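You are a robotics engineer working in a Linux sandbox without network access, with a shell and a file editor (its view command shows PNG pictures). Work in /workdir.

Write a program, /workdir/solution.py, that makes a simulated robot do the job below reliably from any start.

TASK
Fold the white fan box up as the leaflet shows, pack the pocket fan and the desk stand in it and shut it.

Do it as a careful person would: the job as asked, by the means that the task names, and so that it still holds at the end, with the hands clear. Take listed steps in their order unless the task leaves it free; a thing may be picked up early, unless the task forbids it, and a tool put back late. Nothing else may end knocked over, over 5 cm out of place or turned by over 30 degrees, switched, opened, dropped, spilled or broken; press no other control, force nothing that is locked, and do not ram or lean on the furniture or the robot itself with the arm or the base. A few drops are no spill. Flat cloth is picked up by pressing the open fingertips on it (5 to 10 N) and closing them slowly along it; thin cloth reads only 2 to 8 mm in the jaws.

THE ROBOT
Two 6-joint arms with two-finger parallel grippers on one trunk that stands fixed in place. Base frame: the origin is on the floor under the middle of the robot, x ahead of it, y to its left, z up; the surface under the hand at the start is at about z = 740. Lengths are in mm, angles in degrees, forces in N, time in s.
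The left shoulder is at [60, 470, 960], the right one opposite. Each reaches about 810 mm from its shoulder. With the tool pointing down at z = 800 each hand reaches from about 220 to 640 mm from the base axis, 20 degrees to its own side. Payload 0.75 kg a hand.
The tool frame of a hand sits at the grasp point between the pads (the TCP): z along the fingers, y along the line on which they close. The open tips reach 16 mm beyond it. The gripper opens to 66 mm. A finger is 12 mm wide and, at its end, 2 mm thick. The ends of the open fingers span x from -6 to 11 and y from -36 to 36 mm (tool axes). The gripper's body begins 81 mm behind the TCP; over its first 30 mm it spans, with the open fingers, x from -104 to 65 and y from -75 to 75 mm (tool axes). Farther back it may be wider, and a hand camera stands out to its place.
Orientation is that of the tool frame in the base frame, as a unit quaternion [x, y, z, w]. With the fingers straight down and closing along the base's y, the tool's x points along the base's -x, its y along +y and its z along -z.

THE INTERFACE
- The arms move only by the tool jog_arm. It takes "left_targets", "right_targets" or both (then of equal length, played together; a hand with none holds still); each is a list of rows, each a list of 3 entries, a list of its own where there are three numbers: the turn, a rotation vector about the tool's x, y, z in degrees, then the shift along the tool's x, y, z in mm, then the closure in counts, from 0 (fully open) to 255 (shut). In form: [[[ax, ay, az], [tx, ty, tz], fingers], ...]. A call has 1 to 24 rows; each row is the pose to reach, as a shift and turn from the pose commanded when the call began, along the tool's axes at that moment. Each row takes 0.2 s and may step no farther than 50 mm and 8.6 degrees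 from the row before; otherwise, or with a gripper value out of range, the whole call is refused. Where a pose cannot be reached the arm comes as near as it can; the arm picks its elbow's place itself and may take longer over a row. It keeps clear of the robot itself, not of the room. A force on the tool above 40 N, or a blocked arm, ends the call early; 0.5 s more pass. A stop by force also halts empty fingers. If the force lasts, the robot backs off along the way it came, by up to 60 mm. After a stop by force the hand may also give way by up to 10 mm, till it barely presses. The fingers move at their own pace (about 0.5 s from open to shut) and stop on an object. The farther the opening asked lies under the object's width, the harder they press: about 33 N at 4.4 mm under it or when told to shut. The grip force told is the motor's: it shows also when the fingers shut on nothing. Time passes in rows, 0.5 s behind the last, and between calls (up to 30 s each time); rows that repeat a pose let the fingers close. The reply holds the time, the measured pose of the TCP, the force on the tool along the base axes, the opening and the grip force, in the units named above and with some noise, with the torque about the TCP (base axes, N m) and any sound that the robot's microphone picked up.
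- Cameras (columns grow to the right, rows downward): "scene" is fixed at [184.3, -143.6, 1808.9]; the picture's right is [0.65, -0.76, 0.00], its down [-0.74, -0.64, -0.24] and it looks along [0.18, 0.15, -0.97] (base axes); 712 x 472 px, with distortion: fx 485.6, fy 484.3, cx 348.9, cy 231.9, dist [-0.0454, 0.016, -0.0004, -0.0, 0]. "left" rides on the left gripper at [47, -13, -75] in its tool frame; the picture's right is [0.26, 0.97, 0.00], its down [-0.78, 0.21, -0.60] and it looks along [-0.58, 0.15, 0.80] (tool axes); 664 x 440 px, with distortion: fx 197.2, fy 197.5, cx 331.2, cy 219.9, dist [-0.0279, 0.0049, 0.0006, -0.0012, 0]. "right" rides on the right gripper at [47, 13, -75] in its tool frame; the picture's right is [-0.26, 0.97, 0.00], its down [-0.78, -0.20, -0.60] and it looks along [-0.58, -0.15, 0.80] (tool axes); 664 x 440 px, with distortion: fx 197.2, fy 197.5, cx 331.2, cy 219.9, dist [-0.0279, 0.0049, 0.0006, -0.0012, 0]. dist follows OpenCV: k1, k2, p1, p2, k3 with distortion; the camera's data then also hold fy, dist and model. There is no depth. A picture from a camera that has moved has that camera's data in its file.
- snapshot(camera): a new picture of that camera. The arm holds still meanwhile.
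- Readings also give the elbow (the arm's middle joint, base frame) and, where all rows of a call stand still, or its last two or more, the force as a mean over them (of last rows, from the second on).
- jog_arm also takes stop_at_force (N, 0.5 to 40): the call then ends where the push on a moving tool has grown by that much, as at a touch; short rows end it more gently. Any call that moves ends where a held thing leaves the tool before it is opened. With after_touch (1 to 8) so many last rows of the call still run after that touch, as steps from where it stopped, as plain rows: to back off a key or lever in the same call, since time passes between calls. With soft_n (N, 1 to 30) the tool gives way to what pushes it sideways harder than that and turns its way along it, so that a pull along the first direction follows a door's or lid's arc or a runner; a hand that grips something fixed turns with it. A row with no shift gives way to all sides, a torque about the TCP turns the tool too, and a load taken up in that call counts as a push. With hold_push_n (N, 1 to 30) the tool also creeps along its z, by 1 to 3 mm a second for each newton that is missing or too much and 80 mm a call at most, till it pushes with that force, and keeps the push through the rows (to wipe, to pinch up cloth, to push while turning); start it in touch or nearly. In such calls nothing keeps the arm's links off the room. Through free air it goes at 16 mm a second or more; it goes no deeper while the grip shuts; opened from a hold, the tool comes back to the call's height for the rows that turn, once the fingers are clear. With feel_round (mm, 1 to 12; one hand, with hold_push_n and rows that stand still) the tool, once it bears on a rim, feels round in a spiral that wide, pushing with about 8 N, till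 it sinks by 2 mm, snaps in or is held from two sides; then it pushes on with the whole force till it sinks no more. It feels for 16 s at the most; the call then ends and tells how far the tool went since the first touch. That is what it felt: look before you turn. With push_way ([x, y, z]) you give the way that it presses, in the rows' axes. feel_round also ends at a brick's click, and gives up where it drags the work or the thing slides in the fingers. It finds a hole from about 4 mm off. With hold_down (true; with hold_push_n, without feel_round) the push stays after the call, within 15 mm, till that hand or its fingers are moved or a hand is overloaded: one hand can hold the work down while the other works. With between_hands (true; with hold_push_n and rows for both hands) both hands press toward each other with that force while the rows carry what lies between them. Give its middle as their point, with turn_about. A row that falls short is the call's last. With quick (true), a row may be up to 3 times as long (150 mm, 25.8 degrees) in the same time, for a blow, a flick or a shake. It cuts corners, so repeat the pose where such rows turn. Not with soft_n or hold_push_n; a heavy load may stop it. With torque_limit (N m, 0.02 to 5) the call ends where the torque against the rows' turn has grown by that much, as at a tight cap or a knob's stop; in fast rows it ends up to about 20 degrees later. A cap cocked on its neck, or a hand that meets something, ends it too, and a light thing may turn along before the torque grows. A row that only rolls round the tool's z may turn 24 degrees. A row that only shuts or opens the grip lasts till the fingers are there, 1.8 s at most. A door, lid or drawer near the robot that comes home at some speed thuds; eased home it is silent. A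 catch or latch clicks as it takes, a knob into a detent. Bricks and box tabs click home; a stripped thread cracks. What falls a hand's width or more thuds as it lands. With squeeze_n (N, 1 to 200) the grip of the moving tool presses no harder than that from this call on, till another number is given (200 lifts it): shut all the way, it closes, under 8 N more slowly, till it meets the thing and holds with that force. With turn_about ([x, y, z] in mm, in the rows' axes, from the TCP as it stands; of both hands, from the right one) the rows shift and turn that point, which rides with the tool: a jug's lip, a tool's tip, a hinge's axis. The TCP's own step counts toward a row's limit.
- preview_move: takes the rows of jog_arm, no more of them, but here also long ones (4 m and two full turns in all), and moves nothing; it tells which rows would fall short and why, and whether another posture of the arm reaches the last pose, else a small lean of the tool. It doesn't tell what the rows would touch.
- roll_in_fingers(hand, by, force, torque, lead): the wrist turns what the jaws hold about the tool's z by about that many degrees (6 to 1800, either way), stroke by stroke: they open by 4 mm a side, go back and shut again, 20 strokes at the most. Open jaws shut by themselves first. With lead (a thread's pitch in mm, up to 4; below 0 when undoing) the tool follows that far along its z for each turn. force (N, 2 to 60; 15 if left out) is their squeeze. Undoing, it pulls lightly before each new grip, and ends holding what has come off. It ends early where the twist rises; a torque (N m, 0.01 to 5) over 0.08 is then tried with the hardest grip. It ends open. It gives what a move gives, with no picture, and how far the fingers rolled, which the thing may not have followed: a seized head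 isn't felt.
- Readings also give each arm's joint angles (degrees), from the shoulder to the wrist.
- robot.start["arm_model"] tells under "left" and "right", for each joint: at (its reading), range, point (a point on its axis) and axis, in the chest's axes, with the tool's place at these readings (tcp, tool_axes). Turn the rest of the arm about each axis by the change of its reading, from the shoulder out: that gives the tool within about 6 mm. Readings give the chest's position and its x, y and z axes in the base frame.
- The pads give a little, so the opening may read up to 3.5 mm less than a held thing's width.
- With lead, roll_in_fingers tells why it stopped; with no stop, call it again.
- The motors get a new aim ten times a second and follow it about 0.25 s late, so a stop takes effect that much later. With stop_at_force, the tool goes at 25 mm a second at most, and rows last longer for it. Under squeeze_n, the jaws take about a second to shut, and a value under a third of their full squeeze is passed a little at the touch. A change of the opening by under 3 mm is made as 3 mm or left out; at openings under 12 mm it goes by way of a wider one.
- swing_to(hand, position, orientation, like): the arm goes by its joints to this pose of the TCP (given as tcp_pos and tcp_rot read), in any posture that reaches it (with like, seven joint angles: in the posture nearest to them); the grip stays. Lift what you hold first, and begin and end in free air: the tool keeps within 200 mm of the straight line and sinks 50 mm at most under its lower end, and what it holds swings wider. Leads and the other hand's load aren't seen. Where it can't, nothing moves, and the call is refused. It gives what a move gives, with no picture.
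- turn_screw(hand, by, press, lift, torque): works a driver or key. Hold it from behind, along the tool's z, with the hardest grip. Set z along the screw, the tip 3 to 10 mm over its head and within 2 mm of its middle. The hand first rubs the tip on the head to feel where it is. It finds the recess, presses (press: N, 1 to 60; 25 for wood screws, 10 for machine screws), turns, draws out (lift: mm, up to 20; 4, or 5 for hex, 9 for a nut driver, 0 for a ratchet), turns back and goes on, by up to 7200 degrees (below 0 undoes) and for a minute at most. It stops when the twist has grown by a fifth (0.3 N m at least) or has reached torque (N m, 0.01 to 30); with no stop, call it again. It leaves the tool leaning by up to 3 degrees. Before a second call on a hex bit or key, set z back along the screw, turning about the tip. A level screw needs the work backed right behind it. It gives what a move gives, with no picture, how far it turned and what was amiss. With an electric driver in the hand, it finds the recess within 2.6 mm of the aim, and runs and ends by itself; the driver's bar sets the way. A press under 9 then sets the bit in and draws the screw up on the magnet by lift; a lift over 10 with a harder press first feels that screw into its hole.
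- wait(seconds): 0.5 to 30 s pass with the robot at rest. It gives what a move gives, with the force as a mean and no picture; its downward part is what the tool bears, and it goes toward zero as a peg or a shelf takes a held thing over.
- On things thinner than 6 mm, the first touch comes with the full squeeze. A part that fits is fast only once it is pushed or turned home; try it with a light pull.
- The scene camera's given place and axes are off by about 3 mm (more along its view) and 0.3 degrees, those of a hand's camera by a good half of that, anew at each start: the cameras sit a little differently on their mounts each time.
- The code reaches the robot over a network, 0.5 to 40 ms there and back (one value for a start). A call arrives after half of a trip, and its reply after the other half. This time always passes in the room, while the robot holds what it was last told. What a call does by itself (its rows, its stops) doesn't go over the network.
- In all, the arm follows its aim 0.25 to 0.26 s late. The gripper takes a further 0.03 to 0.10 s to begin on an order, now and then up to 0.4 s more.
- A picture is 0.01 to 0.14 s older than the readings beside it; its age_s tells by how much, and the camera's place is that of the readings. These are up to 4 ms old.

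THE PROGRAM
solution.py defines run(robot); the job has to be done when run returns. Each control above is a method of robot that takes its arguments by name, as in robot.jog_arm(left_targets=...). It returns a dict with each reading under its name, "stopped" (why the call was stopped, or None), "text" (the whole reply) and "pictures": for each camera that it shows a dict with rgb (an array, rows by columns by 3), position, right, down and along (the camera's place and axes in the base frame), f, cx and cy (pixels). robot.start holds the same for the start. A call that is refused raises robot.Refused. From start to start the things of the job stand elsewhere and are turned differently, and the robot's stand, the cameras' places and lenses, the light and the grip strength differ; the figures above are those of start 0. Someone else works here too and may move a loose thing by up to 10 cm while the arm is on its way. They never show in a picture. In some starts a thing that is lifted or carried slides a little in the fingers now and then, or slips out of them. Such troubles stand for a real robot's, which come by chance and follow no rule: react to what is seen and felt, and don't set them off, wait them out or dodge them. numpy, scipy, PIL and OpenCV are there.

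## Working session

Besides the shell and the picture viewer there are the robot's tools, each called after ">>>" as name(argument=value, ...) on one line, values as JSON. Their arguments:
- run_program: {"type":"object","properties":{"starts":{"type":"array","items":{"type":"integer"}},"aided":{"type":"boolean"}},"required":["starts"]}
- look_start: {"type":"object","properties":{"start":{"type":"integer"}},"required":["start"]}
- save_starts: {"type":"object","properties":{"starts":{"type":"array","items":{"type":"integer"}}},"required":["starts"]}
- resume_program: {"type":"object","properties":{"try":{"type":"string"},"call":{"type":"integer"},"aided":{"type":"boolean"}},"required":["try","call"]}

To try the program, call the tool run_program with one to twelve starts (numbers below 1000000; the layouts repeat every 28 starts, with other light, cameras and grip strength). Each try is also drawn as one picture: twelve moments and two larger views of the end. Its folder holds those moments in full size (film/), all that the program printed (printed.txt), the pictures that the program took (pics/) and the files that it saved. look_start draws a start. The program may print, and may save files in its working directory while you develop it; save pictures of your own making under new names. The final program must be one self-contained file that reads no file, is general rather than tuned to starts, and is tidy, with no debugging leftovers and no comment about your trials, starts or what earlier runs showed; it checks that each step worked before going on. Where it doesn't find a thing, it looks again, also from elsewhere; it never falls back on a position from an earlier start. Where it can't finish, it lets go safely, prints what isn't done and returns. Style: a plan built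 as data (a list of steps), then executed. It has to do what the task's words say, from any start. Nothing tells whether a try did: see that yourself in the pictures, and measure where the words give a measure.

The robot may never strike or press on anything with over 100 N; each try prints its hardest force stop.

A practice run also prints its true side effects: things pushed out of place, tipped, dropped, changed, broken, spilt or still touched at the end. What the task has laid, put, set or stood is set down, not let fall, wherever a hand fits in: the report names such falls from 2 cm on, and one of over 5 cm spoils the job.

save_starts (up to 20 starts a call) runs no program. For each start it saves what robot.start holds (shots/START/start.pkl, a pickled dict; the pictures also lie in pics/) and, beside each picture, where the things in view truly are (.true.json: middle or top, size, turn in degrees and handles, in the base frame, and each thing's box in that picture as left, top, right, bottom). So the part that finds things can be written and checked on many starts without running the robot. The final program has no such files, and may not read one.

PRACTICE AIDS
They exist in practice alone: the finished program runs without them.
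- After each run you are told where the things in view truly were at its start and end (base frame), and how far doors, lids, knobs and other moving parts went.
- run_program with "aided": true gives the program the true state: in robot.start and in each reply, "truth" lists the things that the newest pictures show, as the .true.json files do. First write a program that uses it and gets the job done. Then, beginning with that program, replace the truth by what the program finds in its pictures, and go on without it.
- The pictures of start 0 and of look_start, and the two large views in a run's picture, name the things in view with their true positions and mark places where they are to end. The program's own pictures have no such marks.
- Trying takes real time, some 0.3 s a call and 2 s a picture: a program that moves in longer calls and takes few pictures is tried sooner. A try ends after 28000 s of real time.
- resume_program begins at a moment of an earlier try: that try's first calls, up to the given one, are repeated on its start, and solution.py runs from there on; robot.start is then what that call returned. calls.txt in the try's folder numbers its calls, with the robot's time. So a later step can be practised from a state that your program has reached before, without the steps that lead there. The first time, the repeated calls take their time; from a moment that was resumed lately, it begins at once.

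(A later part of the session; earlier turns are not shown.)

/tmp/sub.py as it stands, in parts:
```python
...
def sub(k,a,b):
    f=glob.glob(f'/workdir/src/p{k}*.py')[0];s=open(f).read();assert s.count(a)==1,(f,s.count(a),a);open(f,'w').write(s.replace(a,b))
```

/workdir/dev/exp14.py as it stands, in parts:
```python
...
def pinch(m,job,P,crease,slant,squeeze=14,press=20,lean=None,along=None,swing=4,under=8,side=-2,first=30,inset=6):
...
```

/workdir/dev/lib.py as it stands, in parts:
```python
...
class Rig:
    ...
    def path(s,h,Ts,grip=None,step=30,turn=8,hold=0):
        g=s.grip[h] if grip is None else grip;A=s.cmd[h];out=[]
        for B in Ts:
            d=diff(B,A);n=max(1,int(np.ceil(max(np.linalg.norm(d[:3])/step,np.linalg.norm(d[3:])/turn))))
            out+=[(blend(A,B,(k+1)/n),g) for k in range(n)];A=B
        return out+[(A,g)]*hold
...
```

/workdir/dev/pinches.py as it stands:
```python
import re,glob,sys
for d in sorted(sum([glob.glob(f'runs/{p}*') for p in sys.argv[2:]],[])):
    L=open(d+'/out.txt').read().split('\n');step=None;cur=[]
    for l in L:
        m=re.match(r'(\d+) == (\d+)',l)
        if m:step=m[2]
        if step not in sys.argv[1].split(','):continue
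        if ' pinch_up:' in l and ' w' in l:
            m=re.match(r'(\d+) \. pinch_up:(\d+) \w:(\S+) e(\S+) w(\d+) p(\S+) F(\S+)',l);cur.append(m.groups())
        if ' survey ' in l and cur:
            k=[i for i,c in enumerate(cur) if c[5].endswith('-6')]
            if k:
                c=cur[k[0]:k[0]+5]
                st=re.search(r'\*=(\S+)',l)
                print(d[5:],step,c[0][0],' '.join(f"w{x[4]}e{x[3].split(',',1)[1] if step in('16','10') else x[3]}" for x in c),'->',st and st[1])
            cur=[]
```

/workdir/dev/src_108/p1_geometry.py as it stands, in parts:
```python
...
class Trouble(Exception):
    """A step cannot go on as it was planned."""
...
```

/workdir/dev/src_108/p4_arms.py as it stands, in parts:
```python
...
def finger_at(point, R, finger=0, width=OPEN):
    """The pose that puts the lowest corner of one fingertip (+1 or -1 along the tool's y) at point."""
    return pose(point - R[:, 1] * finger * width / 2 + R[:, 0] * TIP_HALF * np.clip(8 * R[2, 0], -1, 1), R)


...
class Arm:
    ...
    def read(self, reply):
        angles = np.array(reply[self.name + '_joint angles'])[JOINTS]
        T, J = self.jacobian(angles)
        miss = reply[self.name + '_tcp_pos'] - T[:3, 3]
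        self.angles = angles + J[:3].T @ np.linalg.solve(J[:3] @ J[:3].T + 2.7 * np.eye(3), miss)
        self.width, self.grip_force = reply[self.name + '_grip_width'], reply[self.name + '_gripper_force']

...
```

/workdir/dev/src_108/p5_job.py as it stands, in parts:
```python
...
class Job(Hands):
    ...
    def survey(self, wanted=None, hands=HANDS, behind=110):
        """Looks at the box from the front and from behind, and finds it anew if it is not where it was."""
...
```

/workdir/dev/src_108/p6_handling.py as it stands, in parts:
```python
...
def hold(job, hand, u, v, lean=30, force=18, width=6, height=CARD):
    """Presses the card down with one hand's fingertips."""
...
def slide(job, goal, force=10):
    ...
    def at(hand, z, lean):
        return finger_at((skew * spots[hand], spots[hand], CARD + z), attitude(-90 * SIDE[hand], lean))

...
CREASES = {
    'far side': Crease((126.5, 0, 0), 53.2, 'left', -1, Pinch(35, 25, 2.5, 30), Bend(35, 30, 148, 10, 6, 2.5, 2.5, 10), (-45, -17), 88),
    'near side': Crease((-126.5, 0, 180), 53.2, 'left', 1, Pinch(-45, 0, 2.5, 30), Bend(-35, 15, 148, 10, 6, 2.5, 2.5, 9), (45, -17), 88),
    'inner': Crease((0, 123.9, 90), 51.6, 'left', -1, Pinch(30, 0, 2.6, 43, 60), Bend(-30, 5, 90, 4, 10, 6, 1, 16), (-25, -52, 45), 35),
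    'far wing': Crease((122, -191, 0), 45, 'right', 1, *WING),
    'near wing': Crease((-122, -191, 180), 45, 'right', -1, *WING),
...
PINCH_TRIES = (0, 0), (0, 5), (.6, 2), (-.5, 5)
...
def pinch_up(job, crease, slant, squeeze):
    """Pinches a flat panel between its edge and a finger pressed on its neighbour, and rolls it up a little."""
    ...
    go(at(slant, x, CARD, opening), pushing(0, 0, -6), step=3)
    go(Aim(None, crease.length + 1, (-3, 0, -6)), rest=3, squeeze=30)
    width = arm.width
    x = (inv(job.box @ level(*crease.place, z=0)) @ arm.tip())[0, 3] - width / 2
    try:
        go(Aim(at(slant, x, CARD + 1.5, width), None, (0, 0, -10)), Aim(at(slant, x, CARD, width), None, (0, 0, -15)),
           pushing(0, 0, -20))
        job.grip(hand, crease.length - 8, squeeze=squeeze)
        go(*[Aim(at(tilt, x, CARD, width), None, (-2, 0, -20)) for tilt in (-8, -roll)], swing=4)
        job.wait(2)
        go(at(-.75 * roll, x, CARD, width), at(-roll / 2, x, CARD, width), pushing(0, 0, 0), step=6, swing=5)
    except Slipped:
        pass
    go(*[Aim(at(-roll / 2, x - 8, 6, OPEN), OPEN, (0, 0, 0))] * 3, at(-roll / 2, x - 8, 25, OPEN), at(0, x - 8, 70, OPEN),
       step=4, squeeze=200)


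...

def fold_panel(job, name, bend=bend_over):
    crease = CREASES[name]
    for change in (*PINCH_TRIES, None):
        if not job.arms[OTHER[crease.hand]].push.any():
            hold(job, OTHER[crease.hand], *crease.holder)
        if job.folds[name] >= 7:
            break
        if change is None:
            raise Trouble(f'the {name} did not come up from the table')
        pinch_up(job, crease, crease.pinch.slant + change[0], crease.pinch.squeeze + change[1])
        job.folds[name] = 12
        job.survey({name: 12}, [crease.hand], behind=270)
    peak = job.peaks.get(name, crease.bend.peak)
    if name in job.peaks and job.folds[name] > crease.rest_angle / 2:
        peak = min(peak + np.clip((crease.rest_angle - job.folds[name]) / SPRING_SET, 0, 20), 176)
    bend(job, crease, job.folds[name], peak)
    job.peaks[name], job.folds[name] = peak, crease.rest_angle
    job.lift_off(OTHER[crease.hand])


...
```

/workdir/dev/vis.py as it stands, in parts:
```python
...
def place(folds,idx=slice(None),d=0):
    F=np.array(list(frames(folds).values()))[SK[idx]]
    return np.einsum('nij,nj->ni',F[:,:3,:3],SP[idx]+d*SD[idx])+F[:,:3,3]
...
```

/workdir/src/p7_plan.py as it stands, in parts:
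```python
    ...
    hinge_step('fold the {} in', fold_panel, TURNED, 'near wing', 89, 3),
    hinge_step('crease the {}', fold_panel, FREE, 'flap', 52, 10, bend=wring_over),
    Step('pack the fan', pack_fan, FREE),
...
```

>>> run_program(starts=[24,25,26,27], aided=true)

```text
start 24: the program ran to its end; ended at 1068 s after 716 calls; force stops 0; side effects: none; picture: runs/110_start24/film.png
truly, at the start (base frame, mm): white fan box middle [372.0, 142.0, 741.0], turned 178.0 degrees; pocket fan middle [439.0, 398.0, 751.0], turned 20.0 degrees; white fan box inside top [372.0, 141.0, 743.0], turned 178.0 degrees; desk stand middle [363.0, -226.0, 748.0], turned -158.0 degrees; white fan box inner wall middle [378.0, 292.0, 741.0], turned to -0.0 degrees (shut 90.0, open 0.0); white fan box wall top middle [377.0, 263.0, 741.0], turned to -0.0 degrees (shut 90.0, open 0.0); white fan box front wall middle [376.0, 233.0, 741.0], turned to -0.0 degrees (shut 90.0, open 0.0); white fan box right lid wing middle [223.0, -31.0, 741.0], turned to 0.0 degrees (shut 90.0, open 0.0); white fan box lid middle [365.0, -34.0, 741.0], turned to -0.0 degrees (shut 90.0, open 0.0); white fan box back wall middle [368.0, 52.0, 741.0], turned to -0.0 degrees (shut 90.0, open 0.0); white fan box lid flap middle [362.0, -115.0, 741.0], turned to -0.0 degrees (shut 90.0, open 0.0); white fan box right back ear middle [215.0, 59.0, 741.0], turned to 0.0 degrees (shut 90.0, open 0.0); white fan box right front ear middle [223.0, 238.0, 741.0], turned to -0.0 degrees (shut 90.0, open 0.0); white fan box left front ear middle [528.0, 226.0, 741.0], turned to -0.0 degrees (shut 90.0, open 0.0); white fan box right side middle [219.0, 149.0, 741.0], turned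 to 0.0 degrees (shut 90.0, open 0.0); white fan box left lid wing middle [506.0, -42.0, 741.0], turned to 0.0 degrees (shut 90.0, open 0.0)
truly, at the end (base frame, mm): white fan box middle [417.0, 33.0, 741.0], turned -169.0 degrees; white fan box wall top middle [406.0, 93.0, 795.0], turned to 85.9 degrees (shut 90.0, open 0.0); white fan box front wall middle [405.0, 96.0, 768.0], turned to 89.5 degrees (shut 90.0, open 0.0); white fan box inner wall middle [406.0, 89.0, 769.0], turned to 93.3 degrees (shut 90.0, open 0.0); white fan box right back ear middle [334.0, -45.0, 768.0], turned to 89.6 degrees (shut 90.0, open 0.0); white fan box lid middle [419.0, 26.0, 791.0], turned to 95.4 degrees (shut 90.0, open 0.0); white fan box back wall middle [430.0, -31.0, 768.0], turned to 87.8 degrees (shut 90.0, open 0.0); white fan box right side middle [293.0, 9.0, 768.0], turned to 89.8 degrees (shut 90.0, open 0.0)
truly, parts that move: white fan box inner wall turns from 90 (shut) to 0 (open) degrees: -0 at the start, -0 to 128.6 on the way, 93.3 at the end; white fan box wall top turns from 90 (shut) to 0 (open) degrees: -0 at the start, -0 to 89.7 on the way, 85.9 at the end; white fan box front wall turns from 90 (shut) to 0 (open) degrees: -0 at the start, -0.1 to 90.7 on the way, 89.5 at the end; white fan box right lid wing turns from 90 (shut) to 0 (open) degrees: 0 at the start, 0 to 167.5 on the way, 95.7 at the end; white fan box lid turns from 90 (shut) to 0 (open) degrees: -0 at the start, -0.1 to 95.4 on the way, 95.4 at the end; white fan box back wall turns from 90 (shut) to 0 (open) degrees: -0 at the start, -0.2 to 90.5 on the way, 87.8 at the end; white fan box lid flap turns from 90 (shut) to 0 (open) degrees: -0 at the start, -0 to 117 on the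 way, 84.4 at the end; white fan box right back ear turns from 90 (shut) to 0 (open) degrees: 0 at the start, -27.1 to 160 on the way, 89.6 at the end

start 25: the program ran to its end; ended at 1188 s after 791 calls; force stops 1, the hardest at 40 N; side effects: none; picture: runs/110_start25/film.png
truly, at the start (base frame, mm): white fan box middle [361.0, 31.0, 741.0], turned -151.0 degrees; pocket fan middle [391.0, 262.0, 751.0], turned -177.0 degrees; white fan box inside top [362.0, 29.0, 743.0], turned -151.0 degrees; desk stand middle [436.0, -385.0, 748.0], turned -117.0 degrees; white fan box right back ear middle [272.0, -123.0, 741.0], turned to 0.0 degrees (shut 90.0, open 0.0); white fan box right lid wing middle [326.0, -195.0, 741.0], turned to 0.0 degrees (shut 90.0, open 0.0); white fan box back wall middle [406.0, -48.0, 741.0], turned to -0.0 degrees (shut 90.0, open 0.0); white fan box right side middle [228.0, -44.0, 741.0], turned to 0.0 degrees (shut 90.0, open 0.0); white fan box lid middle [448.0, -123.0, 741.0], turned to -0.0 degrees (shut 90.0, open 0.0); white fan box lid flap middle [488.0, -193.0, 741.0], turned to -0.0 degrees (shut 90.0, open 0.0); white fan box right front ear middle [184.0, 34.0, 741.0], turned to -0.0 degrees (shut 90.0, open 0.0); white fan box front wall middle [317.0, 110.0, 741.0], turned to -0.0 degrees (shut 90.0, open 0.0); white fan box wall top middle [302.0, 136.0, 741.0], turned to -0.0 degrees (shut 90.0, open 0.0); white fan box inner wall middle [287.0, 161.0, 741.0], turned to -0.0 degrees (shut 90.0, open 0.0); white fan box left lid wing middle [572.0, -56.0, 741.0], turned to 0.0 degrees (shut 90.0, open 0.0); white fan box left back ear middle [539.0, 28.0, 741.0], turned to 0.0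 degrees (shut 90.0, open 0.0)
truly, at the end (base frame, mm): white fan box middle [392.0, 27.0, 741.0], turned -170.0 degrees; white fan box wall top middle [382.0, 88.0, 795.0], turned to 89.9 degrees (shut 90.0, open 0.0); white fan box front wall middle [381.0, 91.0, 768.0], turned to 89.5 degrees (shut 90.0, open 0.0); white fan box inner wall middle [382.0, 84.0, 769.0], turned to 89.4 degrees (shut 90.0, open 0.0); white fan box right back ear middle [306.0, -49.0, 768.0], turned to 89.5 degrees (shut 90.0, open 0.0); white fan box back wall middle [403.0, -37.0, 768.0], turned to 87.8 degrees (shut 90.0, open 0.0); white fan box lid middle [393.0, 21.0, 791.0], turned to 95.4 degrees (shut 90.0, open 0.0)
truly, parts that move: white fan box right back ear turns from 90 (shut) to 0 (open) degrees: 0 at the start, -28.1 to 159.7 on the way, 89.5 at the end; white fan box right lid wing turns from 90 (shut) to 0 (open) degrees: 0 at the start, 0 to 171.6 on the way, 97.9 at the end; white fan box back wall turns from 90 (shut) to 0 (open) degrees: -0 at the start, -0.3 to 90.5 on the way, 87.8 at the end; white fan box right side turns from 90 (shut) to 0 (open) degrees: 0 at the start, 0 to 146.9 on the way, 89.8 at the end; white fan box lid turns from 90 (shut) to 0 (open) degrees: -0 at the start, -0.1 to 95.4 on the way, 95.4 at the end; white fan box lid flap turns from 90 (shut) to 0 (open) degrees: -0 at the start, -0 to 116 on the way, 84.4 at the end; white fan box right front ear turns from 90 (shut) to 0 (open) degrees: -0 at the start, -28.2 to 155.3 on the way, 89.6 at the end; white fan box front wall turns from 90 (shut) to 0 (open) degrees: -0 at the start, -0.1 to 90.7 on the way, 89.5 at the end

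start 26: the program ran to its end; ended at 1044 s after 697 calls; force stops 0; side effects: none; picture: runs/110_start26/film.png
truly, at the start (base frame, mm): white fan box middle [351.0, 115.0, 741.0], turned 172.0 degrees; pocket fan middle [359.0, 373.0, 751.0], turned 18.0 degrees; white fan box inside top [351.0, 113.0, 743.0], turned 172.0 degrees; desk stand middle [255.0, -240.0, 748.0], turned 155.0 degrees; white fan box inner wall middle [373.0, 263.0, 741.0], turned to -0.0 degrees (shut 90.0, open 0.0); white fan box wall top middle [369.0, 234.0, 741.0], turned to -0.0 degrees (shut 90.0, open 0.0); white fan box front wall middle [364.0, 205.0, 741.0], turned to -0.0 degrees (shut 90.0, open 0.0); white fan box lid middle [325.0, -60.0, 741.0], turned to -0.0 degrees (shut 90.0, open 0.0); white fan box back wall middle [337.0, 25.0, 741.0], turned to -0.0 degrees (shut 90.0, open 0.0); white fan box right lid wing middle [184.0, -42.0, 741.0], turned to 0.0 degrees (shut 90.0, open 0.0); white fan box right back ear middle [186.0, 48.0, 741.0], turned to 0.0 degrees (shut 90.0, open 0.0); white fan box lid flap middle [313.0, -140.0, 741.0], turned to -0.0 degrees (shut 90.0, open 0.0); white fan box right front ear middle [213.0, 226.0, 741.0], turned to -0.0 degrees (shut 90.0, open 0.0); white fan box left front ear middle [516.0, 181.0, 741.0], turned to -0.0 degrees (shut 90.0, open 0.0); white fan box right side middle [199.0, 137.0, 741.0], turned to 0.0 degrees (shut 90.0, open 0.0); white fan box left lid wing middle [464.0, -83.0, 741.0], turned to 0.0 degrees (shut 90.0, open 0.0)
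truly, at the end (base frame, mm): white fan box middle [402.0, 25.0, 741.0], turned -169.0 degrees; white fan box wall top middle [390.0, 85.0, 795.0], turned to 85.2 degrees (shut 90.0, open 0.0); white fan box front wall middle [389.0, 89.0, 768.0], turned to 89.5 degrees (shut 90.0, open 0.0); white fan box inner wall middle [391.0, 82.0, 769.0], turned to 94.0 degrees (shut 90.0, open 0.0); white fan box lid flap middle [392.0, 77.0, 766.0], turned to 84.4 degrees (shut 90.0, open 0.0); white fan box right back ear middle [318.0, -53.0, 768.0], turned to 89.6 degrees (shut 90.0, open 0.0); white fan box lid middle [403.0, 19.0, 791.0], turned to 95.4 degrees (shut 90.0, open 0.0); white fan box back wall middle [414.0, -38.0, 768.0], turned to 87.8 degrees (shut 90.0, open 0.0)
truly, parts that move: white fan box inner wall turns from 90 (shut) to 0 (open) degrees: -0 at the start, -0 to 134.2 on the way, 94 at the end; white fan box wall top turns from 90 (shut) to 0 (open) degrees: -0 at the start, -0.1 to 89.6 on the way, 85.2 at the end; white fan box front wall turns from 90 (shut) to 0 (open) degrees: -0 at the start, -0.1 to 90.6 on the way, 89.5 at the end; white fan box lid turns from 90 (shut) to 0 (open) degrees: -0 at the start, -0.1 to 95.4 on the way, 95.4 at the end; white fan box back wall turns from 90 (shut) to 0 (open) degrees: -0 at the start, -0.1 to 90.5 on the way, 87.8 at the end; white fan box right lid wing turns from 90 (shut) to 0 (open) degrees: 0 at the start, 0 to 170.4 on the way, 97.7 at the end; white fan box right back ear turns from 90 (shut) to 0 (open) degrees: 0 at the start, -26.3 to 157.9 on the way, 89.6 at the end; white fan box lid flap turns from 90 (shut) to 0 (open) degrees: -0 at the start, -0 to 117.6 on the way, 84.4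 at the end

start 27: the program ran to its end; ended at 1273 s after 811 calls; force stops 0; side effects: none; picture: runs/110_start27/film.png
truly, at the start (base frame, mm): white fan box middle [391.0, -27.0, 741.0], turned -161.0 degrees; pocket fan middle [373.0, 242.0, 751.0], turned 13.0 degrees; white fan box inside top [391.0, -28.0, 743.0], turned -161.0 degrees; desk stand middle [337.0, -467.0, 748.0], turned 166.0 degrees; white fan box inner wall middle [341.0, 115.0, 741.0], turned to -0.0 degrees (shut 90.0, open 0.0); white fan box wall top middle [351.0, 87.0, 741.0], turned to -0.0 degrees (shut 90.0, open 0.0); white fan box front wall middle [361.0, 59.0, 741.0], turned to -0.0 degrees (shut 90.0, open 0.0); white fan box right front ear middle [217.0, 8.0, 741.0], turned to -0.0 degrees (shut 90.0, open 0.0); white fan box right back ear middle [276.0, -162.0, 741.0], turned to 0.0 degrees (shut 90.0, open 0.0); white fan box right lid wing middle [316.0, -243.0, 741.0], turned to 0.0 degrees (shut 90.0, open 0.0); white fan box left front ear middle [505.0, 109.0, 741.0], turned to -0.0 degrees (shut 90.0, open 0.0); white fan box right side middle [246.0, -77.0, 741.0], turned to 0.0 degrees (shut 90.0, open 0.0); white fan box back wall middle [421.0, -112.0, 741.0], turned to -0.0 degrees (shut 90.0, open 0.0); white fan box lid middle [449.0, -193.0, 741.0], turned to -0.0 degrees (shut 90.0, open 0.0); white fan box left side middle [535.0, 24.0, 741.0], turned to 0.0 degrees (shut 90.0, open 0.0); white fan box lid flap middle [475.0, -270.0, 741.0], turned to -0.0 degrees (shut 90.0, open 0.0)
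truly, at the end (base frame, mm): white fan box middle [394.0, 33.0, 741.0], turned -169.0 degrees; white fan box wall top middle [382.0, 93.0, 795.0], turned to 89.5 degrees (shut 90.0, open 0.0); white fan box front wall middle [382.0, 96.0, 768.0], turned to 89.5 degrees (shut 90.0, open 0.0); white fan box inner wall middle [383.0, 89.0, 769.0], turned to 89.7 degrees (shut 90.0, open 0.0); white fan box right back ear middle [309.0, -45.0, 768.0], turned to 89.6 degrees (shut 90.0, open 0.0); white fan box lid middle [395.0, 26.0, 791.0], turned to 95.4 degrees (shut 90.0, open 0.0); white fan box back wall middle [406.0, -31.0, 768.0], turned to 87.8 degrees (shut 90.0, open 0.0); white fan box right side middle [269.0, 10.0, 768.0], turned to 89.8 degrees (shut 90.0, open 0.0); white fan box right lid wing middle [276.0, 6.0, 772.0], turned to 93.8 degrees (shut 90.0, open 0.0)
truly, parts that move: white fan box inner wall turns from 90 (shut) to 0 (open) degrees: -0 at the start, -0 to 136 on the way, 89.7 at the end; white fan box wall top turns from 90 (shut) to 0 (open) degrees: -0 at the start, -0 to 93.7 on the way, 89.5 at the end; white fan box front wall turns from 90 (shut) to 0 (open) degrees: -0 at the start, -0.1 to 90.7 on the way, 89.5 at the end; white fan box right front ear turns from 90 (shut) to 0 (open) degrees: -0 at the start, -26.3 to 153.6 on the way, 89.6 at the end; white fan box right back ear turns from 90 (shut) to 0 (open) degrees: 0 at the start, -26.2 to 159.3 on the way, 89.6 at the end; white fan box right lid wing turns from 90 (shut) to 0 (open) degrees: 0 at the start, 0 to 167.5 on the way, 93.8 at the end; white fan box left front ear turns from 90 (shut) to 0 (open) degrees: -0 at the start, -27.9 to 154.1 on the way,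 89.6 at the end; white fan box right side turns from 90 (shut) to 0 (open) degrees: 0 at the start, 0 to 145.7 on the way, 89.8 at the end
```

```bash
cd /workdir; dev/s 110
```

```text
## 110_start24 DONE 0@0 1@39 2@61 3@132 4@186 5@217 6@235 7@253 8@271 9@286 10@301 11@340 12@363 13@416 14@460 15@496 16@543 17@590 18@619 19@644 20@665
## 110_start25 DONE 0@0 1@39 2@60 3@136 4@188 5@218 6@237 7@257 8@275 9@290 10@305 11@343 12@366 13@414 14@499 15@549 16@599 17@664 18@690 19@715 20@736
   [2] 65 !! trouble slide:36 a pose was out of reach
   [13] 435 !! trouble roll_front:360 stopped in row 1 (right hand): the force on the tool passed its limit at 40 N (the readings are from after the stop); the commanded pose is 
## 110_start26 DONE 0@0 1@39 2@62 3@115 4@169 5@198 6@218 7@238 8@267 9@282 10@297 11@341 12@364 13@386 14@429 15@480 16@528 17@575 18@603 19@625 20@646
   [10] 315 !! trouble pinch_up:126 stopped in row 7 (left hand): the held thing left the tool; the commanded pose is now the measured one
## 110_start27 DONE 0@0 1@39 2@59 3@130 4@182 5@211 6@229 7@249 8@267 9@282 10@297 11@336 12@359 13@381 14@424 15@479 16@527 17@688 18@715 19@739 20@760
   [2] 64 !! trouble slide:36 a pose was out of reach
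```

```bash
cd /workdir; grep -E "^(6[0-9]|7[0-4]) " runs/110_start25/out.txt | cut -c1-250; grep -E "^6[45] " runs/110_start27/out.txt | cut -c1-250; python3 dev/pinches.py 16 110 108 | cut -c1-150;  grep -E "rim=" runs/110_start26/out.txt | tail -8| cut -c1-220
```

```text
60 survey  366.3,33.6,29.0 d -0.1,1.1,-0.5 n606 s0.89 err 6.3,1.6,-0.0
60 == 2 fold the far side up
61 . slide:26 l:41.4,145.8,112.4 e-0.0,0.7,-1.3 w66 p0,0,0 F-2,6,-1 r:-53.8,-188.3,114.5 e0.1,1.7,0.9 w66 p0,0,0 F11,2,-2 | 360,32,742,29
62 glance left 366.6,32.2,29.0 d -0.5,-1.4,0.1 n217 s0.82 err 6.6,0.2,0.0
63 . slide:28 l:41.3,146.1,28.3 e-0.2,1.1,-0.4 w19 p0,0,0 F1,-2,4 r:-54.8,-189.1,29.2 e-0.9,0.9,0.5 w20 p0,0,0 F2,1,3 | 360,32,742,29
64 . slide:29 l:42.4,145.9,4.8 e0.9,0.8,1.1 w19 p0,0,-10 F0,4,22 r:-54.4,-189.8,4.2 e-0.4,0.3,0.5 w20 p0,0,-10 F-1,-0,20 | 360,32,742,29
65 >> right hand out of reach, approached as far as the arm can: row 18 (row 18: the arm would meet the robot's body; short by 10.0 mm and 3.0 degrees)
65 . slide:36 l:93.8,95.0,5.4 e2.7,-5.6,1.8 w20 p3,-7,-10 F-4,6,8 r:-178.4,-119.3,4.1 e18.9,-24.3,0.4 w20 p-5,6,-10 F8,-1,5 | 354,21,742,6
65 !! trouble slide:36 a pose was out of reach
66 . let_go:45 l:95.5,94.8,5.8 e1.6,-0.2,0.4 w66 p0,0,0 F-0,-0,-2 r:-177.2,-120.0,5.1 e1.2,-0.7,1.0 w66 p0,0,0 F-3,-1,0 | 350,23,742,8
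67 . let_go:45 l:101.9,103.8,85.2 e-0.6,-2.8,1.1 w66 p0,0,0 F0,-0,-5 r:-182.5,-131.8,85.2 e3.5,-0.5,2.3 w66 p0,0,0 F0,-0,-4 | 350,23,742,8
68 . let_go:45 l:102.5,104.9,172.8 e-0.0,-1.7,2.8 w66 p0,0,0 F-0,-0,-5 r:-184.1,-132.5,171.2 e1.9,-1.2,1.2 w66 p0,0,0 F0,1,-5 | 350,23,742,8
69 . let_go:50 l:127.8,348.8,226.0 e25.3,242.2,56.0 w66 p0,0,0 F4,-5,2 | 350,23,742,8
70 . let_go:50 r:-258.0,-349.5,226.6 e-72.0,-218.2,56.6 w66 p0,0,0 F6,-0,1 | 350,23,742,8
71 . survey:83 l:18.5,105.4,169.8 e1.3,-3.2,-0.2 w66 p0,0,0 F-1,5,1 r:-17.2,-109.8,170.0 e0.0,-1.2,-0.0 w66 p0,0,0 F-9,-2,-1 | 350,23,742,8
74 survey  356.7,24.0,7.9 d -12.6,-2.3,-21.1 n558 s0.86 err 6.7,1.0,-0.1 Fs*=-0/0
64 >> right hand out of reach, approached as far as the arm can: row 20 (row 20: the arm would meet the robot's body; short by 3.0 mm and 1.0 degrees)
64 . slide:36 l:46.0,205.4,3.7 e-0.4,8.7,-0.0 w19 p3,8,-10 F0,-5,10 r:-167.7,-73.6,2.6 e0.6,-6.2,-1.1 w20 p-5,6,-10 F5,-2,4 | 348,16,742,4
64 !! trouble slide:36 a pose was out of reach
65 . let_go:45 l:45.4,205.0,4.0 e-0.6,-0.4,0.3 w66 p0,0,0 F2,-1,-1 r:-169.0,-69.8,3.0 e-1.3,3.8,0.5 w66 p0,0,0 F1,2,1 | 353,15,742,3
108_start12 16 528 w66e0.3,0.5 w48e-3.6,0.2 w47e-0.9,0.0 w44e-2.0,-0.1 w42e-2.1,-2.5 -> 10/9
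108_start23 16 486 w66e-1.0,-0.4 w48e-1.9,-0.6 w48e-0.4,-1.1 w47e-0.6,-1.2 w42e-1.8,-2.6 -> 16/17
110_start24 16 555 w66e0.0,-0.6 w49e-1.8,-1.0 w48e-0.9,-1.8 w47e-0.7,-1.9 w42e-2.2,-3.0 -> 17/17
110_start25 16 611 w66e-1.4,0.8 w48e-3.1,0.5 w47e-0.9,0.5 w45e-1.9,0.5 w34e-1.0,-3.4 -> 5/4
110_start25 16 629 w66e0.1,1.0 w48e-2.8,0.6 w47e-0.6,0.3 w43e-2.6,0.3 w42e-2.2,-1.3 -> 17/19
110_start26 16 540 w66e-0.1,0.0 w48e-2.7,-0.1 w47e-0.5,-0.7 w46e-0.9,-0.8 w42e-1.3,-2.4 -> 16/16
110_start27 16 539 w66e0.3,-2.2 w47e-1.8,-2.4 w47e-0.5,-3.0 w46e-0.3,-3.0 w35e3.3,-6.1 -> 3/0
110_start27 16 556 w66e-1.1,-2.4 w48e-1.9,-2.4 w47e-0.5,-3.0 w46e-0.5,-3.0 w35e-1.1,-6.1 -> 3/0
110_start27 16 572 w66e-0.8,-1.5 w46e-3.1,-2.2 w46e-0.2,-2.9 w40e-2.7,-2.9 w35e0.2,-5.7 -> 3/0
110_start27 16 587 w66e-0.6,-2.5 w48e-1.8,-2.4 w47e-0.7,-3.1 w46e-0.6,-3.2 w35e1.3,-6.6 -> 7/6
575 survey  400.5,25.3,10.2 d -3.6,-4.9,0.6 n656 s0.79 err 1.5,0.3,0.2 rim=90/86 inner=90/94 flap*=67/66 Ffe=84/90
599 survey  399.9,26.0,10.2 d -0.5,0.8,0.1 n125 s0.18 err 0.9,1.0,0.2 rim=90/86 inner=90/94 Ffe=85/90
603 survey  399.7,26.3,10.2 d -0.2,0.4,-0.1 n108 s0.17 err 0.7,1.3,0.2 rim=90/86 inner=90/94 Ffe=85/90
625 survey  399.5,26.3,10.2 d -0.1,-0.0,0.0 n178 s0.27 err 0.5,1.3,0.2 rim=90/86 inner=90/94 Ffe=85/90
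646 survey  401.4,21.5,10.7 d -0.0,-3.3,0.5 n266 s0.36 err 0.4,0.5,-0.3 rim=90/85 inner=90/94 back*=23/26 lid=5/0 Ffe=86/90
663 watch left 401.7,23.5,10.7 d 0.5,0.1,-0.2 n301 s0.79 err -0.3,2.5,-0.3 rim=90/85 inner=90/94 back*=90/90 lid*=59/58 flap*=65/66 Ffe=86/90
683 watch left 402.6,26.4,11.0 d 1.5,2.7,0.3 n336 s0.75 err 0.6,1.4,0.0 rim=90/85 inner=90/94 back*=90/87 lid*=84/87 flap*=98/91 Ffe=86/90 Fw=102/99
692 survey  402.2,27.1,11.4 d -0.3,0.7,0.4 n499 s0.81 err 0.2,2.1,0.4 rim=90/85 inner=90/94 back*=88/88 lid*=90/95 Ffe=85/90 Fw=102/99 Ns=94/90
```

```bash
cd /workdir; awk '$1>=527 && $1<=688' runs/110_start27/out.txt | grep -E "survey|==|!!|>>" | grep -v "\. survey" | cut -c1-170
```

```text
527 survey  402.8,27.6,9.9 d 3.3,-3.6,0.2 n740 s0.87 err 9.8,-4.4,-0.1 Ffe=85/90 Nfe=82/90 Nbe=85/91 Nw*=96/96
527 == 16 crease the flap
549 survey  402.6,26.7,10.0 d 1.5,-2.8,0.2 n527 s0.94 err 9.6,-5.3,-0.0 flap*=3/0 Ffe=85/90 Nfe=82/90 Nbe=85/91
566 survey  402.8,26.6,10.0 d 2.4,-3.1,-0.0 n515 s0.93 err 9.8,-5.4,0.0 flap*=3/0 Ffe=85/90 Ns=86/90 Nfe=82/90 Nbe=84/91
582 survey  403.3,26.9,10.0 d 3.3,-3.0,-0.1 n514 s0.93 err 10.3,-5.1,-0.0 flap*=3/0 Ffe=85/90 Ns=87/90 Nfe=83/90 Nbe=84/91
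597 survey  402.9,27.0,10.0 d 1.6,-3.2,0.2 n521 s0.93 err 9.9,-6.0,0.0 flap*=7/6 Ffe=85/90 Nfe=83/90 Nbe=86/91
622 survey  401.9,29.2,10.1 d 0.9,-0.2,0.2 n702 s0.83 err 9.9,-3.8,0.1 flap*=21/9 Ffe=85/90 Fbe=89/93 Nfe=82/90 Nbe=85/91
626 survey  401.5,28.7,10.1 d -0.5,-0.4,-0.0 n731 s0.87 err 9.5,-4.3,0.1 flap*=8/9 Ffe=85/90 Nfe=82/90 Nbe=86/91
655 survey  401.4,29.3,10.2 d 1.6,-0.8,0.3 n735 s0.88 err 9.4,-4.7,-0.8 flap*=19/19 Ffe=85/90 Nfe=83/90 Nbe=86/91
659 survey  401.4,29.6,10.3 d 0.1,0.3,0.0 n740 s0.87 err 9.4,-4.4,-0.7 flap*=18/19 Ffe=85/90 Nfe=81/90 Nbe=86/91
688 survey  401.3,28.1,10.0 d 0.4,-2.4,0.0 n709 s0.86 err 10.3,-2.9,-0.0 back=-4/-0 lid=6/0 flap*=62/66 Ffe=85/90 Nfe=84/90 Nbe=84/91
688 == 17 pack the fan
```

```bash
cd /workdir; dev/e14 110_start27 16 flap "[dict(squeeze=17,swing=1.5),dict(squeeze=17,swing=8),dict(squeeze=17,lean=28),dict(squeeze=17,lean=4),dict(squeeze=17,inset=9),dict(squeeze=28,press=26)]"
```

```text
(no output)
```

>>> resume_program(try="110_start27", call=527, aided=true)

```text
start 27: the program ran to its end; ended at 808 s after 4 calls; force stops 0; side effects: fan box is still touched; picture: runs/111_start27/film.png
truly, at the start (base frame, mm): white fan box middle [391.0, -27.0, 741.0], turned -161.0 degrees; pocket fan middle [373.0, 242.0, 751.0], turned 13.0 degrees; white fan box inside top [391.0, -28.0, 743.0], turned -161.0 degrees; desk stand middle [337.0, -467.0, 748.0], turned 166.0 degrees; white fan box inner wall middle [341.0, 115.0, 741.0], turned to -0.0 degrees (shut 90.0, open 0.0); white fan box wall top middle [351.0, 87.0, 741.0], turned to -0.0 degrees (shut 90.0, open 0.0); white fan box front wall middle [361.0, 59.0, 741.0], turned to -0.0 degrees (shut 90.0, open 0.0); white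 fan box right front ear middle [217.0, 8.0, 741.0], turned to -0.0 degrees (shut 90.0, open 0.0); white fan box right back ear middle [276.0, -162.0, 741.0], turned to 0.0 degrees (shut 90.0, open 0.0); white fan box right lid wing middle [316.0, -243.0, 741.0], turned to 0.0 degrees (shut 90.0, open 0.0); white fan box left front ear middle [505.0, 109.0, 741.0], turned to -0.0 degrees (shut 90.0, open 0.0); white fan box right side middle [246.0, -77.0, 741.0], turned to 0.0 degrees (shut 90.0, open 0.0); white fan box back wall middle [421.0, -112.0, 741.0], turned to -0.0 degrees (shut 90.0, open 0.0); white fan box lid middle [449.0, -193.0, 741.0], turned to -0.0 degrees (shut 90.0, open 0.0); white fan box left side middle [535.0, 24.0, 741.0], turned to 0.0 degrees (shut 90.0, open 0.0); white fan box lid flap middle [475.0, -270.0, 741.0], turned to -0.0 degrees (shut 90.0, open 0.0)
truly, at the end (base frame, mm): white fan box middle [393.0, 32.0, 741.0], turned -170.0 degrees; pocket fan middle [371.0, 395.0, 751.0], turned 13.0 degrees; white fan box inside top [393.0, 30.0, 743.0], turned -170.0 degrees; desk stand middle [337.0, -467.0, 748.0], turned 166.0 degrees; white fan box inner wall middle [382.0, 88.0, 769.0], turned to 89.4 degrees (shut 90.0, open 0.0); white fan box front wall middle [381.0, 95.0, 768.0], turned to 89.5 degrees (shut 90.0, open 0.0); white fan box wall top middle [382.0, 92.0, 795.0], turned to 89.9 degrees (shut 90.0, open 0.0); white fan box back wall middle [409.0, -57.0, 741.0], turned to 0.0 degrees (shut 90.0, open 0.0); white fan box left back ear middle [499.0, -9.0, 768.0], turned to 92.6 degrees (shut 90.0, open 0.0); white fan box right back ear middle [308.0, -45.0, 768.0], turned to 90.9 degrees (shut 90.0, open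 0.0); white fan box left side middle [517.0, 55.0, 768.0], turned to 89.7 degrees (shut 90.0, open 0.0); white fan box right side middle [268.0, 9.0, 768.0], turned to 89.7 degrees (shut 90.0, open 0.0); white fan box lid middle [424.0, -141.0, 742.0], turned to 0.0 degrees (shut 90.0, open 0.0); white fan box lid flap middle [439.0, -221.0, 742.0], turned to 0.1 degrees (shut 90.0, open 0.0); white fan box left lid wing middle [541.0, -123.0, 761.0], turned to 100.3 degrees (shut 90.0, open 0.0); white fan box right lid wing middle [307.0, -166.0, 761.0], turned to 96.5 degrees (shut 90.0, open 0.0)
truly, parts that move: white fan box inner wall turns from 90 (shut) to 0 (open) degrees: -0 at the start, -0 to 136 on the way, 89.4 at the end; white fan box wall top turns from 90 (shut) to 0 (open) degrees: -0 at the start, -0 to 93.7 on the way, 89.9 at the end; white fan box front wall turns from 90 (shut) to 0 (open) degrees: -0 at the start, -0.1 to 90.7 on the way, 89.5 at the end; white fan box right front ear turns from 90 (shut) to 0 (open) degrees: -0 at the start, -26.3 to 153.6 on the way, 89.6 at the end; white fan box right back ear turns from 90 (shut) to 0 (open) degrees: 0 at the start, -26.2 to 159.3 on the way, 90.9 at the end; white fan box right lid wing turns from 90 (shut) to 0 (open) degrees: 0 at the start, 0 to 167.5 on the way, 96.5 at the end; white fan box left front ear turns from 90 (shut) to 0 (open) degrees: -0 at the start, -27.9 to 154.1 on the way, 89.6 at the end; white fan box right side turns from 90 (shut) to 0 (open) degrees: 0 at the start, 0 to 145.7 on the way, 89.7 at the end
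```

```bash
cd /workdir; grep RESULT runs/111_start27/out.txt; W=150 dev/w 111_start27 535 640 | grep -E "p-?0,.,-2.|p-0,3,-6|flap="
```

```text
(no output)
```

```bash
cd /workdir; tail -12 runs/111_start27/out.txt | cut -c1-200
```

```text
531 !! CRASH Traceback (most recent call last):
  File "/workdir/dev/harness.py", line 95, in main
    if exp:return exp(m,job,P)
                  ~~~^^^^^^^^^
  File "/workdir/dev/exp14.py", line 38, in exp
    v=dict(v);W=pinch(m,job,P,c,c.pinch.slant+v.pop('ds',0),**v)
                ~~~~~^^^^^^^^^^^^^^^^^^^^^^^^^^^^^^^^^^^^^^^^^^^
  File "/workdir/dev/exp14.py", line 5, in pinch
    hand, arm, (al, le, _, roll, opening) = crease.hand, job.arms[crease.hand], crease.pinch
               ^^^^^^^^^^^^^^^^^^^^^^^^^^
ValueError: too many values to unpack (expected 5)
```

```bash
cd /workdir; sed -i 's/(al, le, _, roll, opening) =/(al, le, _, roll, opening, _) =/' dev/exp14.py
```

```text
(no output)
```

>>> resume_program(try="110_start27", call=527, aided=true)

```text
start 27: the program ran to its end; ended at 843 s after 22 calls; force stops 0; side effects: fan box is still touched; picture: runs/112_start27/film.png
truly, at the start (base frame, mm): white fan box middle [391.0, -27.0, 741.0], turned -161.0 degrees; pocket fan middle [373.0, 242.0, 751.0], turned 13.0 degrees; white fan box inside top [391.0, -28.0, 743.0], turned -161.0 degrees; desk stand middle [337.0, -467.0, 748.0], turned 166.0 degrees; white fan box inner wall middle [341.0, 115.0, 741.0], turned to -0.0 degrees (shut 90.0, open 0.0); white fan box wall top middle [351.0, 87.0, 741.0], turned to -0.0 degrees (shut 90.0, open 0.0); white fan box front wall middle [361.0, 59.0, 741.0], turned to -0.0 degrees (shut 90.0, open 0.0); white fan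 box right front ear middle [217.0, 8.0, 741.0], turned to -0.0 degrees (shut 90.0, open 0.0); white fan box right back ear middle [276.0, -162.0, 741.0], turned to 0.0 degrees (shut 90.0, open 0.0); white fan box right lid wing middle [316.0, -243.0, 741.0], turned to 0.0 degrees (shut 90.0, open 0.0); white fan box left front ear middle [505.0, 109.0, 741.0], turned to -0.0 degrees (shut 90.0, open 0.0); white fan box right side middle [246.0, -77.0, 741.0], turned to 0.0 degrees (shut 90.0, open 0.0); white fan box back wall middle [421.0, -112.0, 741.0], turned to -0.0 degrees (shut 90.0, open 0.0); white fan box lid middle [449.0, -193.0, 741.0], turned to -0.0 degrees (shut 90.0, open 0.0); white fan box left side middle [535.0, 24.0, 741.0], turned to 0.0 degrees (shut 90.0, open 0.0); white fan box lid flap middle [475.0, -270.0, 741.0], turned to -0.0 degrees (shut 90.0, open 0.0)
truly, at the end (base frame, mm): white fan box middle [393.0, 32.0, 741.0], turned -170.0 degrees; pocket fan middle [371.0, 395.0, 751.0], turned 13.0 degrees; white fan box inside top [393.0, 30.0, 743.0], turned -170.0 degrees; desk stand middle [337.0, -467.0, 748.0], turned 166.0 degrees; white fan box inner wall middle [382.0, 88.0, 769.0], turned to 89.4 degrees (shut 90.0, open 0.0); white fan box front wall middle [381.0, 95.0, 768.0], turned to 89.5 degrees (shut 90.0, open 0.0); white fan box wall top middle [382.0, 92.0, 795.0], turned to 89.8 degrees (shut 90.0, open 0.0); white fan box back wall middle [409.0, -57.0, 741.0], turned to 0.0 degrees (shut 90.0, open 0.0); white fan box left back ear middle [499.0, -9.0, 768.0], turned to 92.6 degrees (shut 90.0, open 0.0); white fan box right back ear middle [308.0, -45.0, 768.0], turned to 90.8 degrees (shut 90.0, open 0.0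); white fan box left side middle [517.0, 55.0, 768.0], turned to 89.7 degrees (shut 90.0, open 0.0); white fan box right side middle [268.0, 9.0, 768.0], turned to 89.7 degrees (shut 90.0, open 0.0); white fan box lid middle [424.0, -141.0, 741.0], turned to -0.0 degrees (shut 90.0, open 0.0); white fan box lid flap middle [439.0, -220.0, 748.0], turned to 16.4 degrees (shut 90.0, open 0.0); white fan box left lid wing middle [541.0, -123.0, 761.0], turned to 100.3 degrees (shut 90.0, open 0.0); white fan box right lid wing middle [307.0, -166.0, 761.0], turned to 96.5 degrees (shut 90.0, open 0.0)
truly, parts that move: white fan box inner wall turns from 90 (shut) to 0 (open) degrees: -0 at the start, -0 to 89.4 on the way, 89.4 at the end; white fan box wall top turns from 90 (shut) to 0 (open) degrees: -0 at the start, -0 to 89.9 on the way, 89.8 at the end; white fan box front wall turns from 90 (shut) to 0 (open) degrees: -0 at the start, -0 to 89.5 on the way, 89.5 at the end; white fan box right front ear turns from 90 (shut) to 0 (open) degrees: -0 at the start, -0 to -0 on the way, -0 at the end; white fan box right back ear turns from 90 (shut) to 0 (open) degrees: 0 at the start, 0 to 90.9 on the way, 90.8 at the end; white fan box right lid wing turns from 90 (shut) to 0 (open) degrees: 0 at the start, 0 to 96.5 on the way, 96.5 at the end; white fan box left front ear turns from 90 (shut) to 0 (open) degrees: -0 at the start, -0 to 89.6 on the way, 89.6 at the end; white fan box right side turns from 90 (shut) to 0 (open) degrees: 0 at the start, 0 to 89.7 on the way, 89.7 at the end
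```

```bash
cd /workdir; grep RESULT runs/112_start27/out.txt; W=150 dev/w 112_start27 535 640 | grep -E "p-?0,.,-2.|p-0,3,-6|flap="
```

```text
549 RESULT {'squeeze': 17, 'swing': 1.5} [46.7 46.7 45.6 15.5 42.1 14.8] 16.4
539  r:3.8,-255.4,0.1 e-1.0,-2.7,-2.3 w47 p-0,3,-6 F-2,-3,9 |393,32,10
540  r:3.9,-255.7,-0.2 e-0.9,-0.2,-3.1 w47 p0,0,-20 F3,2,22 |393,32,10
541  r:3.8,-255.9,-0.2 e-1.0,-0.4,-3.1 w46 p0,0,-20 F0,1,23 |393,32,10
542  r:3.9,-255.1,7.0 e-0.9,-4.4,-10.0 w42 p0,2,-20 F-3,-4,19 |393,32,10 flap=18
543  r:3.6,-250.7,12.9 e-1.3,0.0,-4.0 w42 p0,2,-20 F0,-3,19 |393,32,10 flap=35
545  r:3.8,-256.7,9.4 e-1.0,-2.7,-1.4 w38 p0,0,0 F5,2,-4 |393,32,10 flap=20
546  r:5.8,-256.1,71.6 e0.9,0.9,0.3 w66 p0,0,0 F6,4,-4 |393,32,10 flap=16
```

```bash
cd /workdir; python3 - <<'P'
import sys;sys.path.insert(0,'dev')
from sub import sub
sub(6,'''for tilt in (-8, -roll)], swing=4)''','''for tilt in (-8, -roll)], swing=1.7)''')
sub(6,'''finger_at((skew * spots[hand], spots[hand], CARD + z)''','''finger_at((max(skew * spots[hand], 0), spots[hand], CARD + z)''')
s=open('src/p6_handling.py').read()
a=s.index('def fold_panel');b=s.index('    peak = job.peaks.get')
s=s[:a]+'''def fold_panel(job, name, bend=bend_over, enough=7):
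    """Pinches a panel up till it stands at enough degrees to get under it, and bends it past its place."""
    crease = CREASES[name]

    def keep_down():
        if not job.arms[OTHER[crease.hand]].push.any():
            hold(job, OTHER[crease.hand], *crease.holder)

    for slant, squeeze in PINCH_TRIES:
        if job.folds[name] < enough:
            keep_down()
            pinch_up(job, crease, crease.pinch.slant + slant, crease.pinch.squeeze + squeeze)
            job.folds[name] = 12
            job.survey({name: 12}, [crease.hand], behind=270)
    if job.folds[name] < 7:
        raise Trouble(f'the {name} did not come up from the table')
    keep_down()
'''+s[b:]
open('src/p6_handling.py','w').write(s)
sub(7,'bend=wring_over)','bend=wring_over, enough=11)')
P
W=200 dev/w 110_start26 364 386 | cut -c1-190; for r in 110_start24 110_start25 110_start27 108_start23 104_start11 104_start15 104_start17 104_start18 104_start19 104_start20; do echo $r $(grep -oE " rim=[0-9]+ " runs/$r/out.txt | tr -d '\n' | sed 's/ rim=//g' | tail -c 40); done
```

```text
## runs/110_start26
364 survey  407.3,29.1,-7.3 d -0.6,-0.2,0.0 n621 s0.85 err 0.3,2.1,-0.3 front*=45/44
364 == 12 crease the inner wall
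365 hold:9 r:-33.5,-9.1,113.2 e-3.5,-1.1,-2.6 w66 p0,0,0 F-4,-7,2 |407,27,-7
366 glance right 407.3,29.1,-7.2 d -0.0,0.0,0.1 n79 s0.85 err 0.3,2.1,-0.2
367 hold:11 r:-33.7,-9.1,28.2 e-3.7,-1.1,-2.7 w6 p0,0,0 F-3,-5,3 |407,27,-7
368 hold:12 r:-32.0,-6.8,5.4 e-2.0,1.3,-0.5 w6 p0,0,-18 F2,0,24 |407,27,-7
369 lay_inner_over:327 l:32.9,177.8,122.6 e-0.6,3.8,-2.7 w66 p0,0,0 F-8,4,-0 |407,27,-7
370 glance left 407.3,29.1,-7.2 d 0.0,0.0,-0.0 n16 s1.00 err 0.3,2.1,-0.2
371 lay_inner_over:329 l:33.4,177.5,79.1 e-0.0,3.5,-3.0 w66 p0,0,0 F3,0,2 |407,27,-7
372 lay_inner_over:330 l:32.5,157.0,80.7 e-0.9,3.1,-1.1 w66 p0,-1,0 F-10,7,3 |407,27,-7 inner=32
373 lay_inner_over:330 l:31.7,123.0,92.4 e-1.7,-0.1,-2.1 w66 p0,-3,0 F-9,5,1 |407,27,-7 inner=35 rim=4 front=62
374 lay_inner_over:330 l:32.5,96.6,93.1 e-1.0,-1.9,-2.6 w66 p1,-4,-0 F-9,7,0 |407,27,-7 front=77
375 lay_inner_over:330 l:33.3,73.6,88.8 e-0.2,-2.5,-1.0 w66 p1,-3,-1 F-9,8,3 |407,27,-7 inner=38 rim=5 front=90 Ffe=90
376 lay_inner_over:330 l:33.3,68.3,83.6 e-0.2,0.5,0.7 w66 p1,-2,-2 F-9,8,3 |407,27,-7 inner=45 rim=8 Nfe=90
377 lay_inner_over:330 l:32.9,60.1,65.0 e-0.5,1.6,-1.3 w66 p1,-1,-4 F-6,5,6 |407,27,-7 inner=72 rim=13
378 lay_inner_over:330 l:33.1,60.4,55.5 e-0.4,2.4,-3.1 w66 p1,-0,-4 F-1,1,6 |407,27,-7 inner=88
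379 lay_inner_over:330 l:33.5,61.6,50.1 e0.0,2.7,-1.0 w66 p1,0,-3 F1,-2,6 |407,27,-7 inner=97
380 crease_inner:337 |407,27,-7 inner=101 rim=12
381 crease_inner:338 l:32.9,175.0,122.4 e-0.6,1.0,-2.9 w66 p0,0,0 F0,-1,-5 |407,27,-7 inner=57 rim=2 front=51 Nfe=88 Ffe=87
382 crease_inner:340 r:-31.9,-7.2,106.8 e-2.0,0.9,-3.2 w6 p0,0,0 F0,1,-5 |407,27,-7
383 survey:83 l:0.2,112.2,165.9 e0.2,2.2,-4.1 w66 p0,0,0 F-8,4,-1 r:-1.2,-111.7,166.3 e-1.2,-1.7,-3.7 w66 p0,0,0 F3,5,-2 |407,27,-7
386 survey  407.4,29.0,-7.3 d 0.2,-0.1,-0.1 n628 s0.84 err 0.4,2.0,-0.3 front*=51/51 inner*=57/57
386 == 13 roll the inner wall over till its tabs click
110_start24 11 13 1 4 6 2 4 6 8 1 3 5 7 9 16 52 84
110_start25 13 56 57 59 66 69 71 72 74 77 79 87 92
110_start27 11 1 5 3 5 8 2 5 7 12 32 50
108_start23 11 1 4 6 4 1 6 9 2 4 6 38 64
104_start11 11 13 1 4 6 4 1 3 6 9 2 4 7 20 38 92
104_start15 12 13 1 4 6 2 4 7 9 2 4 7 9 14 38 81
104_start17 12 13 1 4 6 4 1 5 2 4 6 10 18 32
104_start18 5 8 10 29 45 53 58 60 64 80 83 90 94 93
104_start19 7 9 11 32 46 54 58 70 81 83 86 88 94 92
104_start20 9 11 2 4 8 9 29 39 47 58 60 80 81 85 92
```

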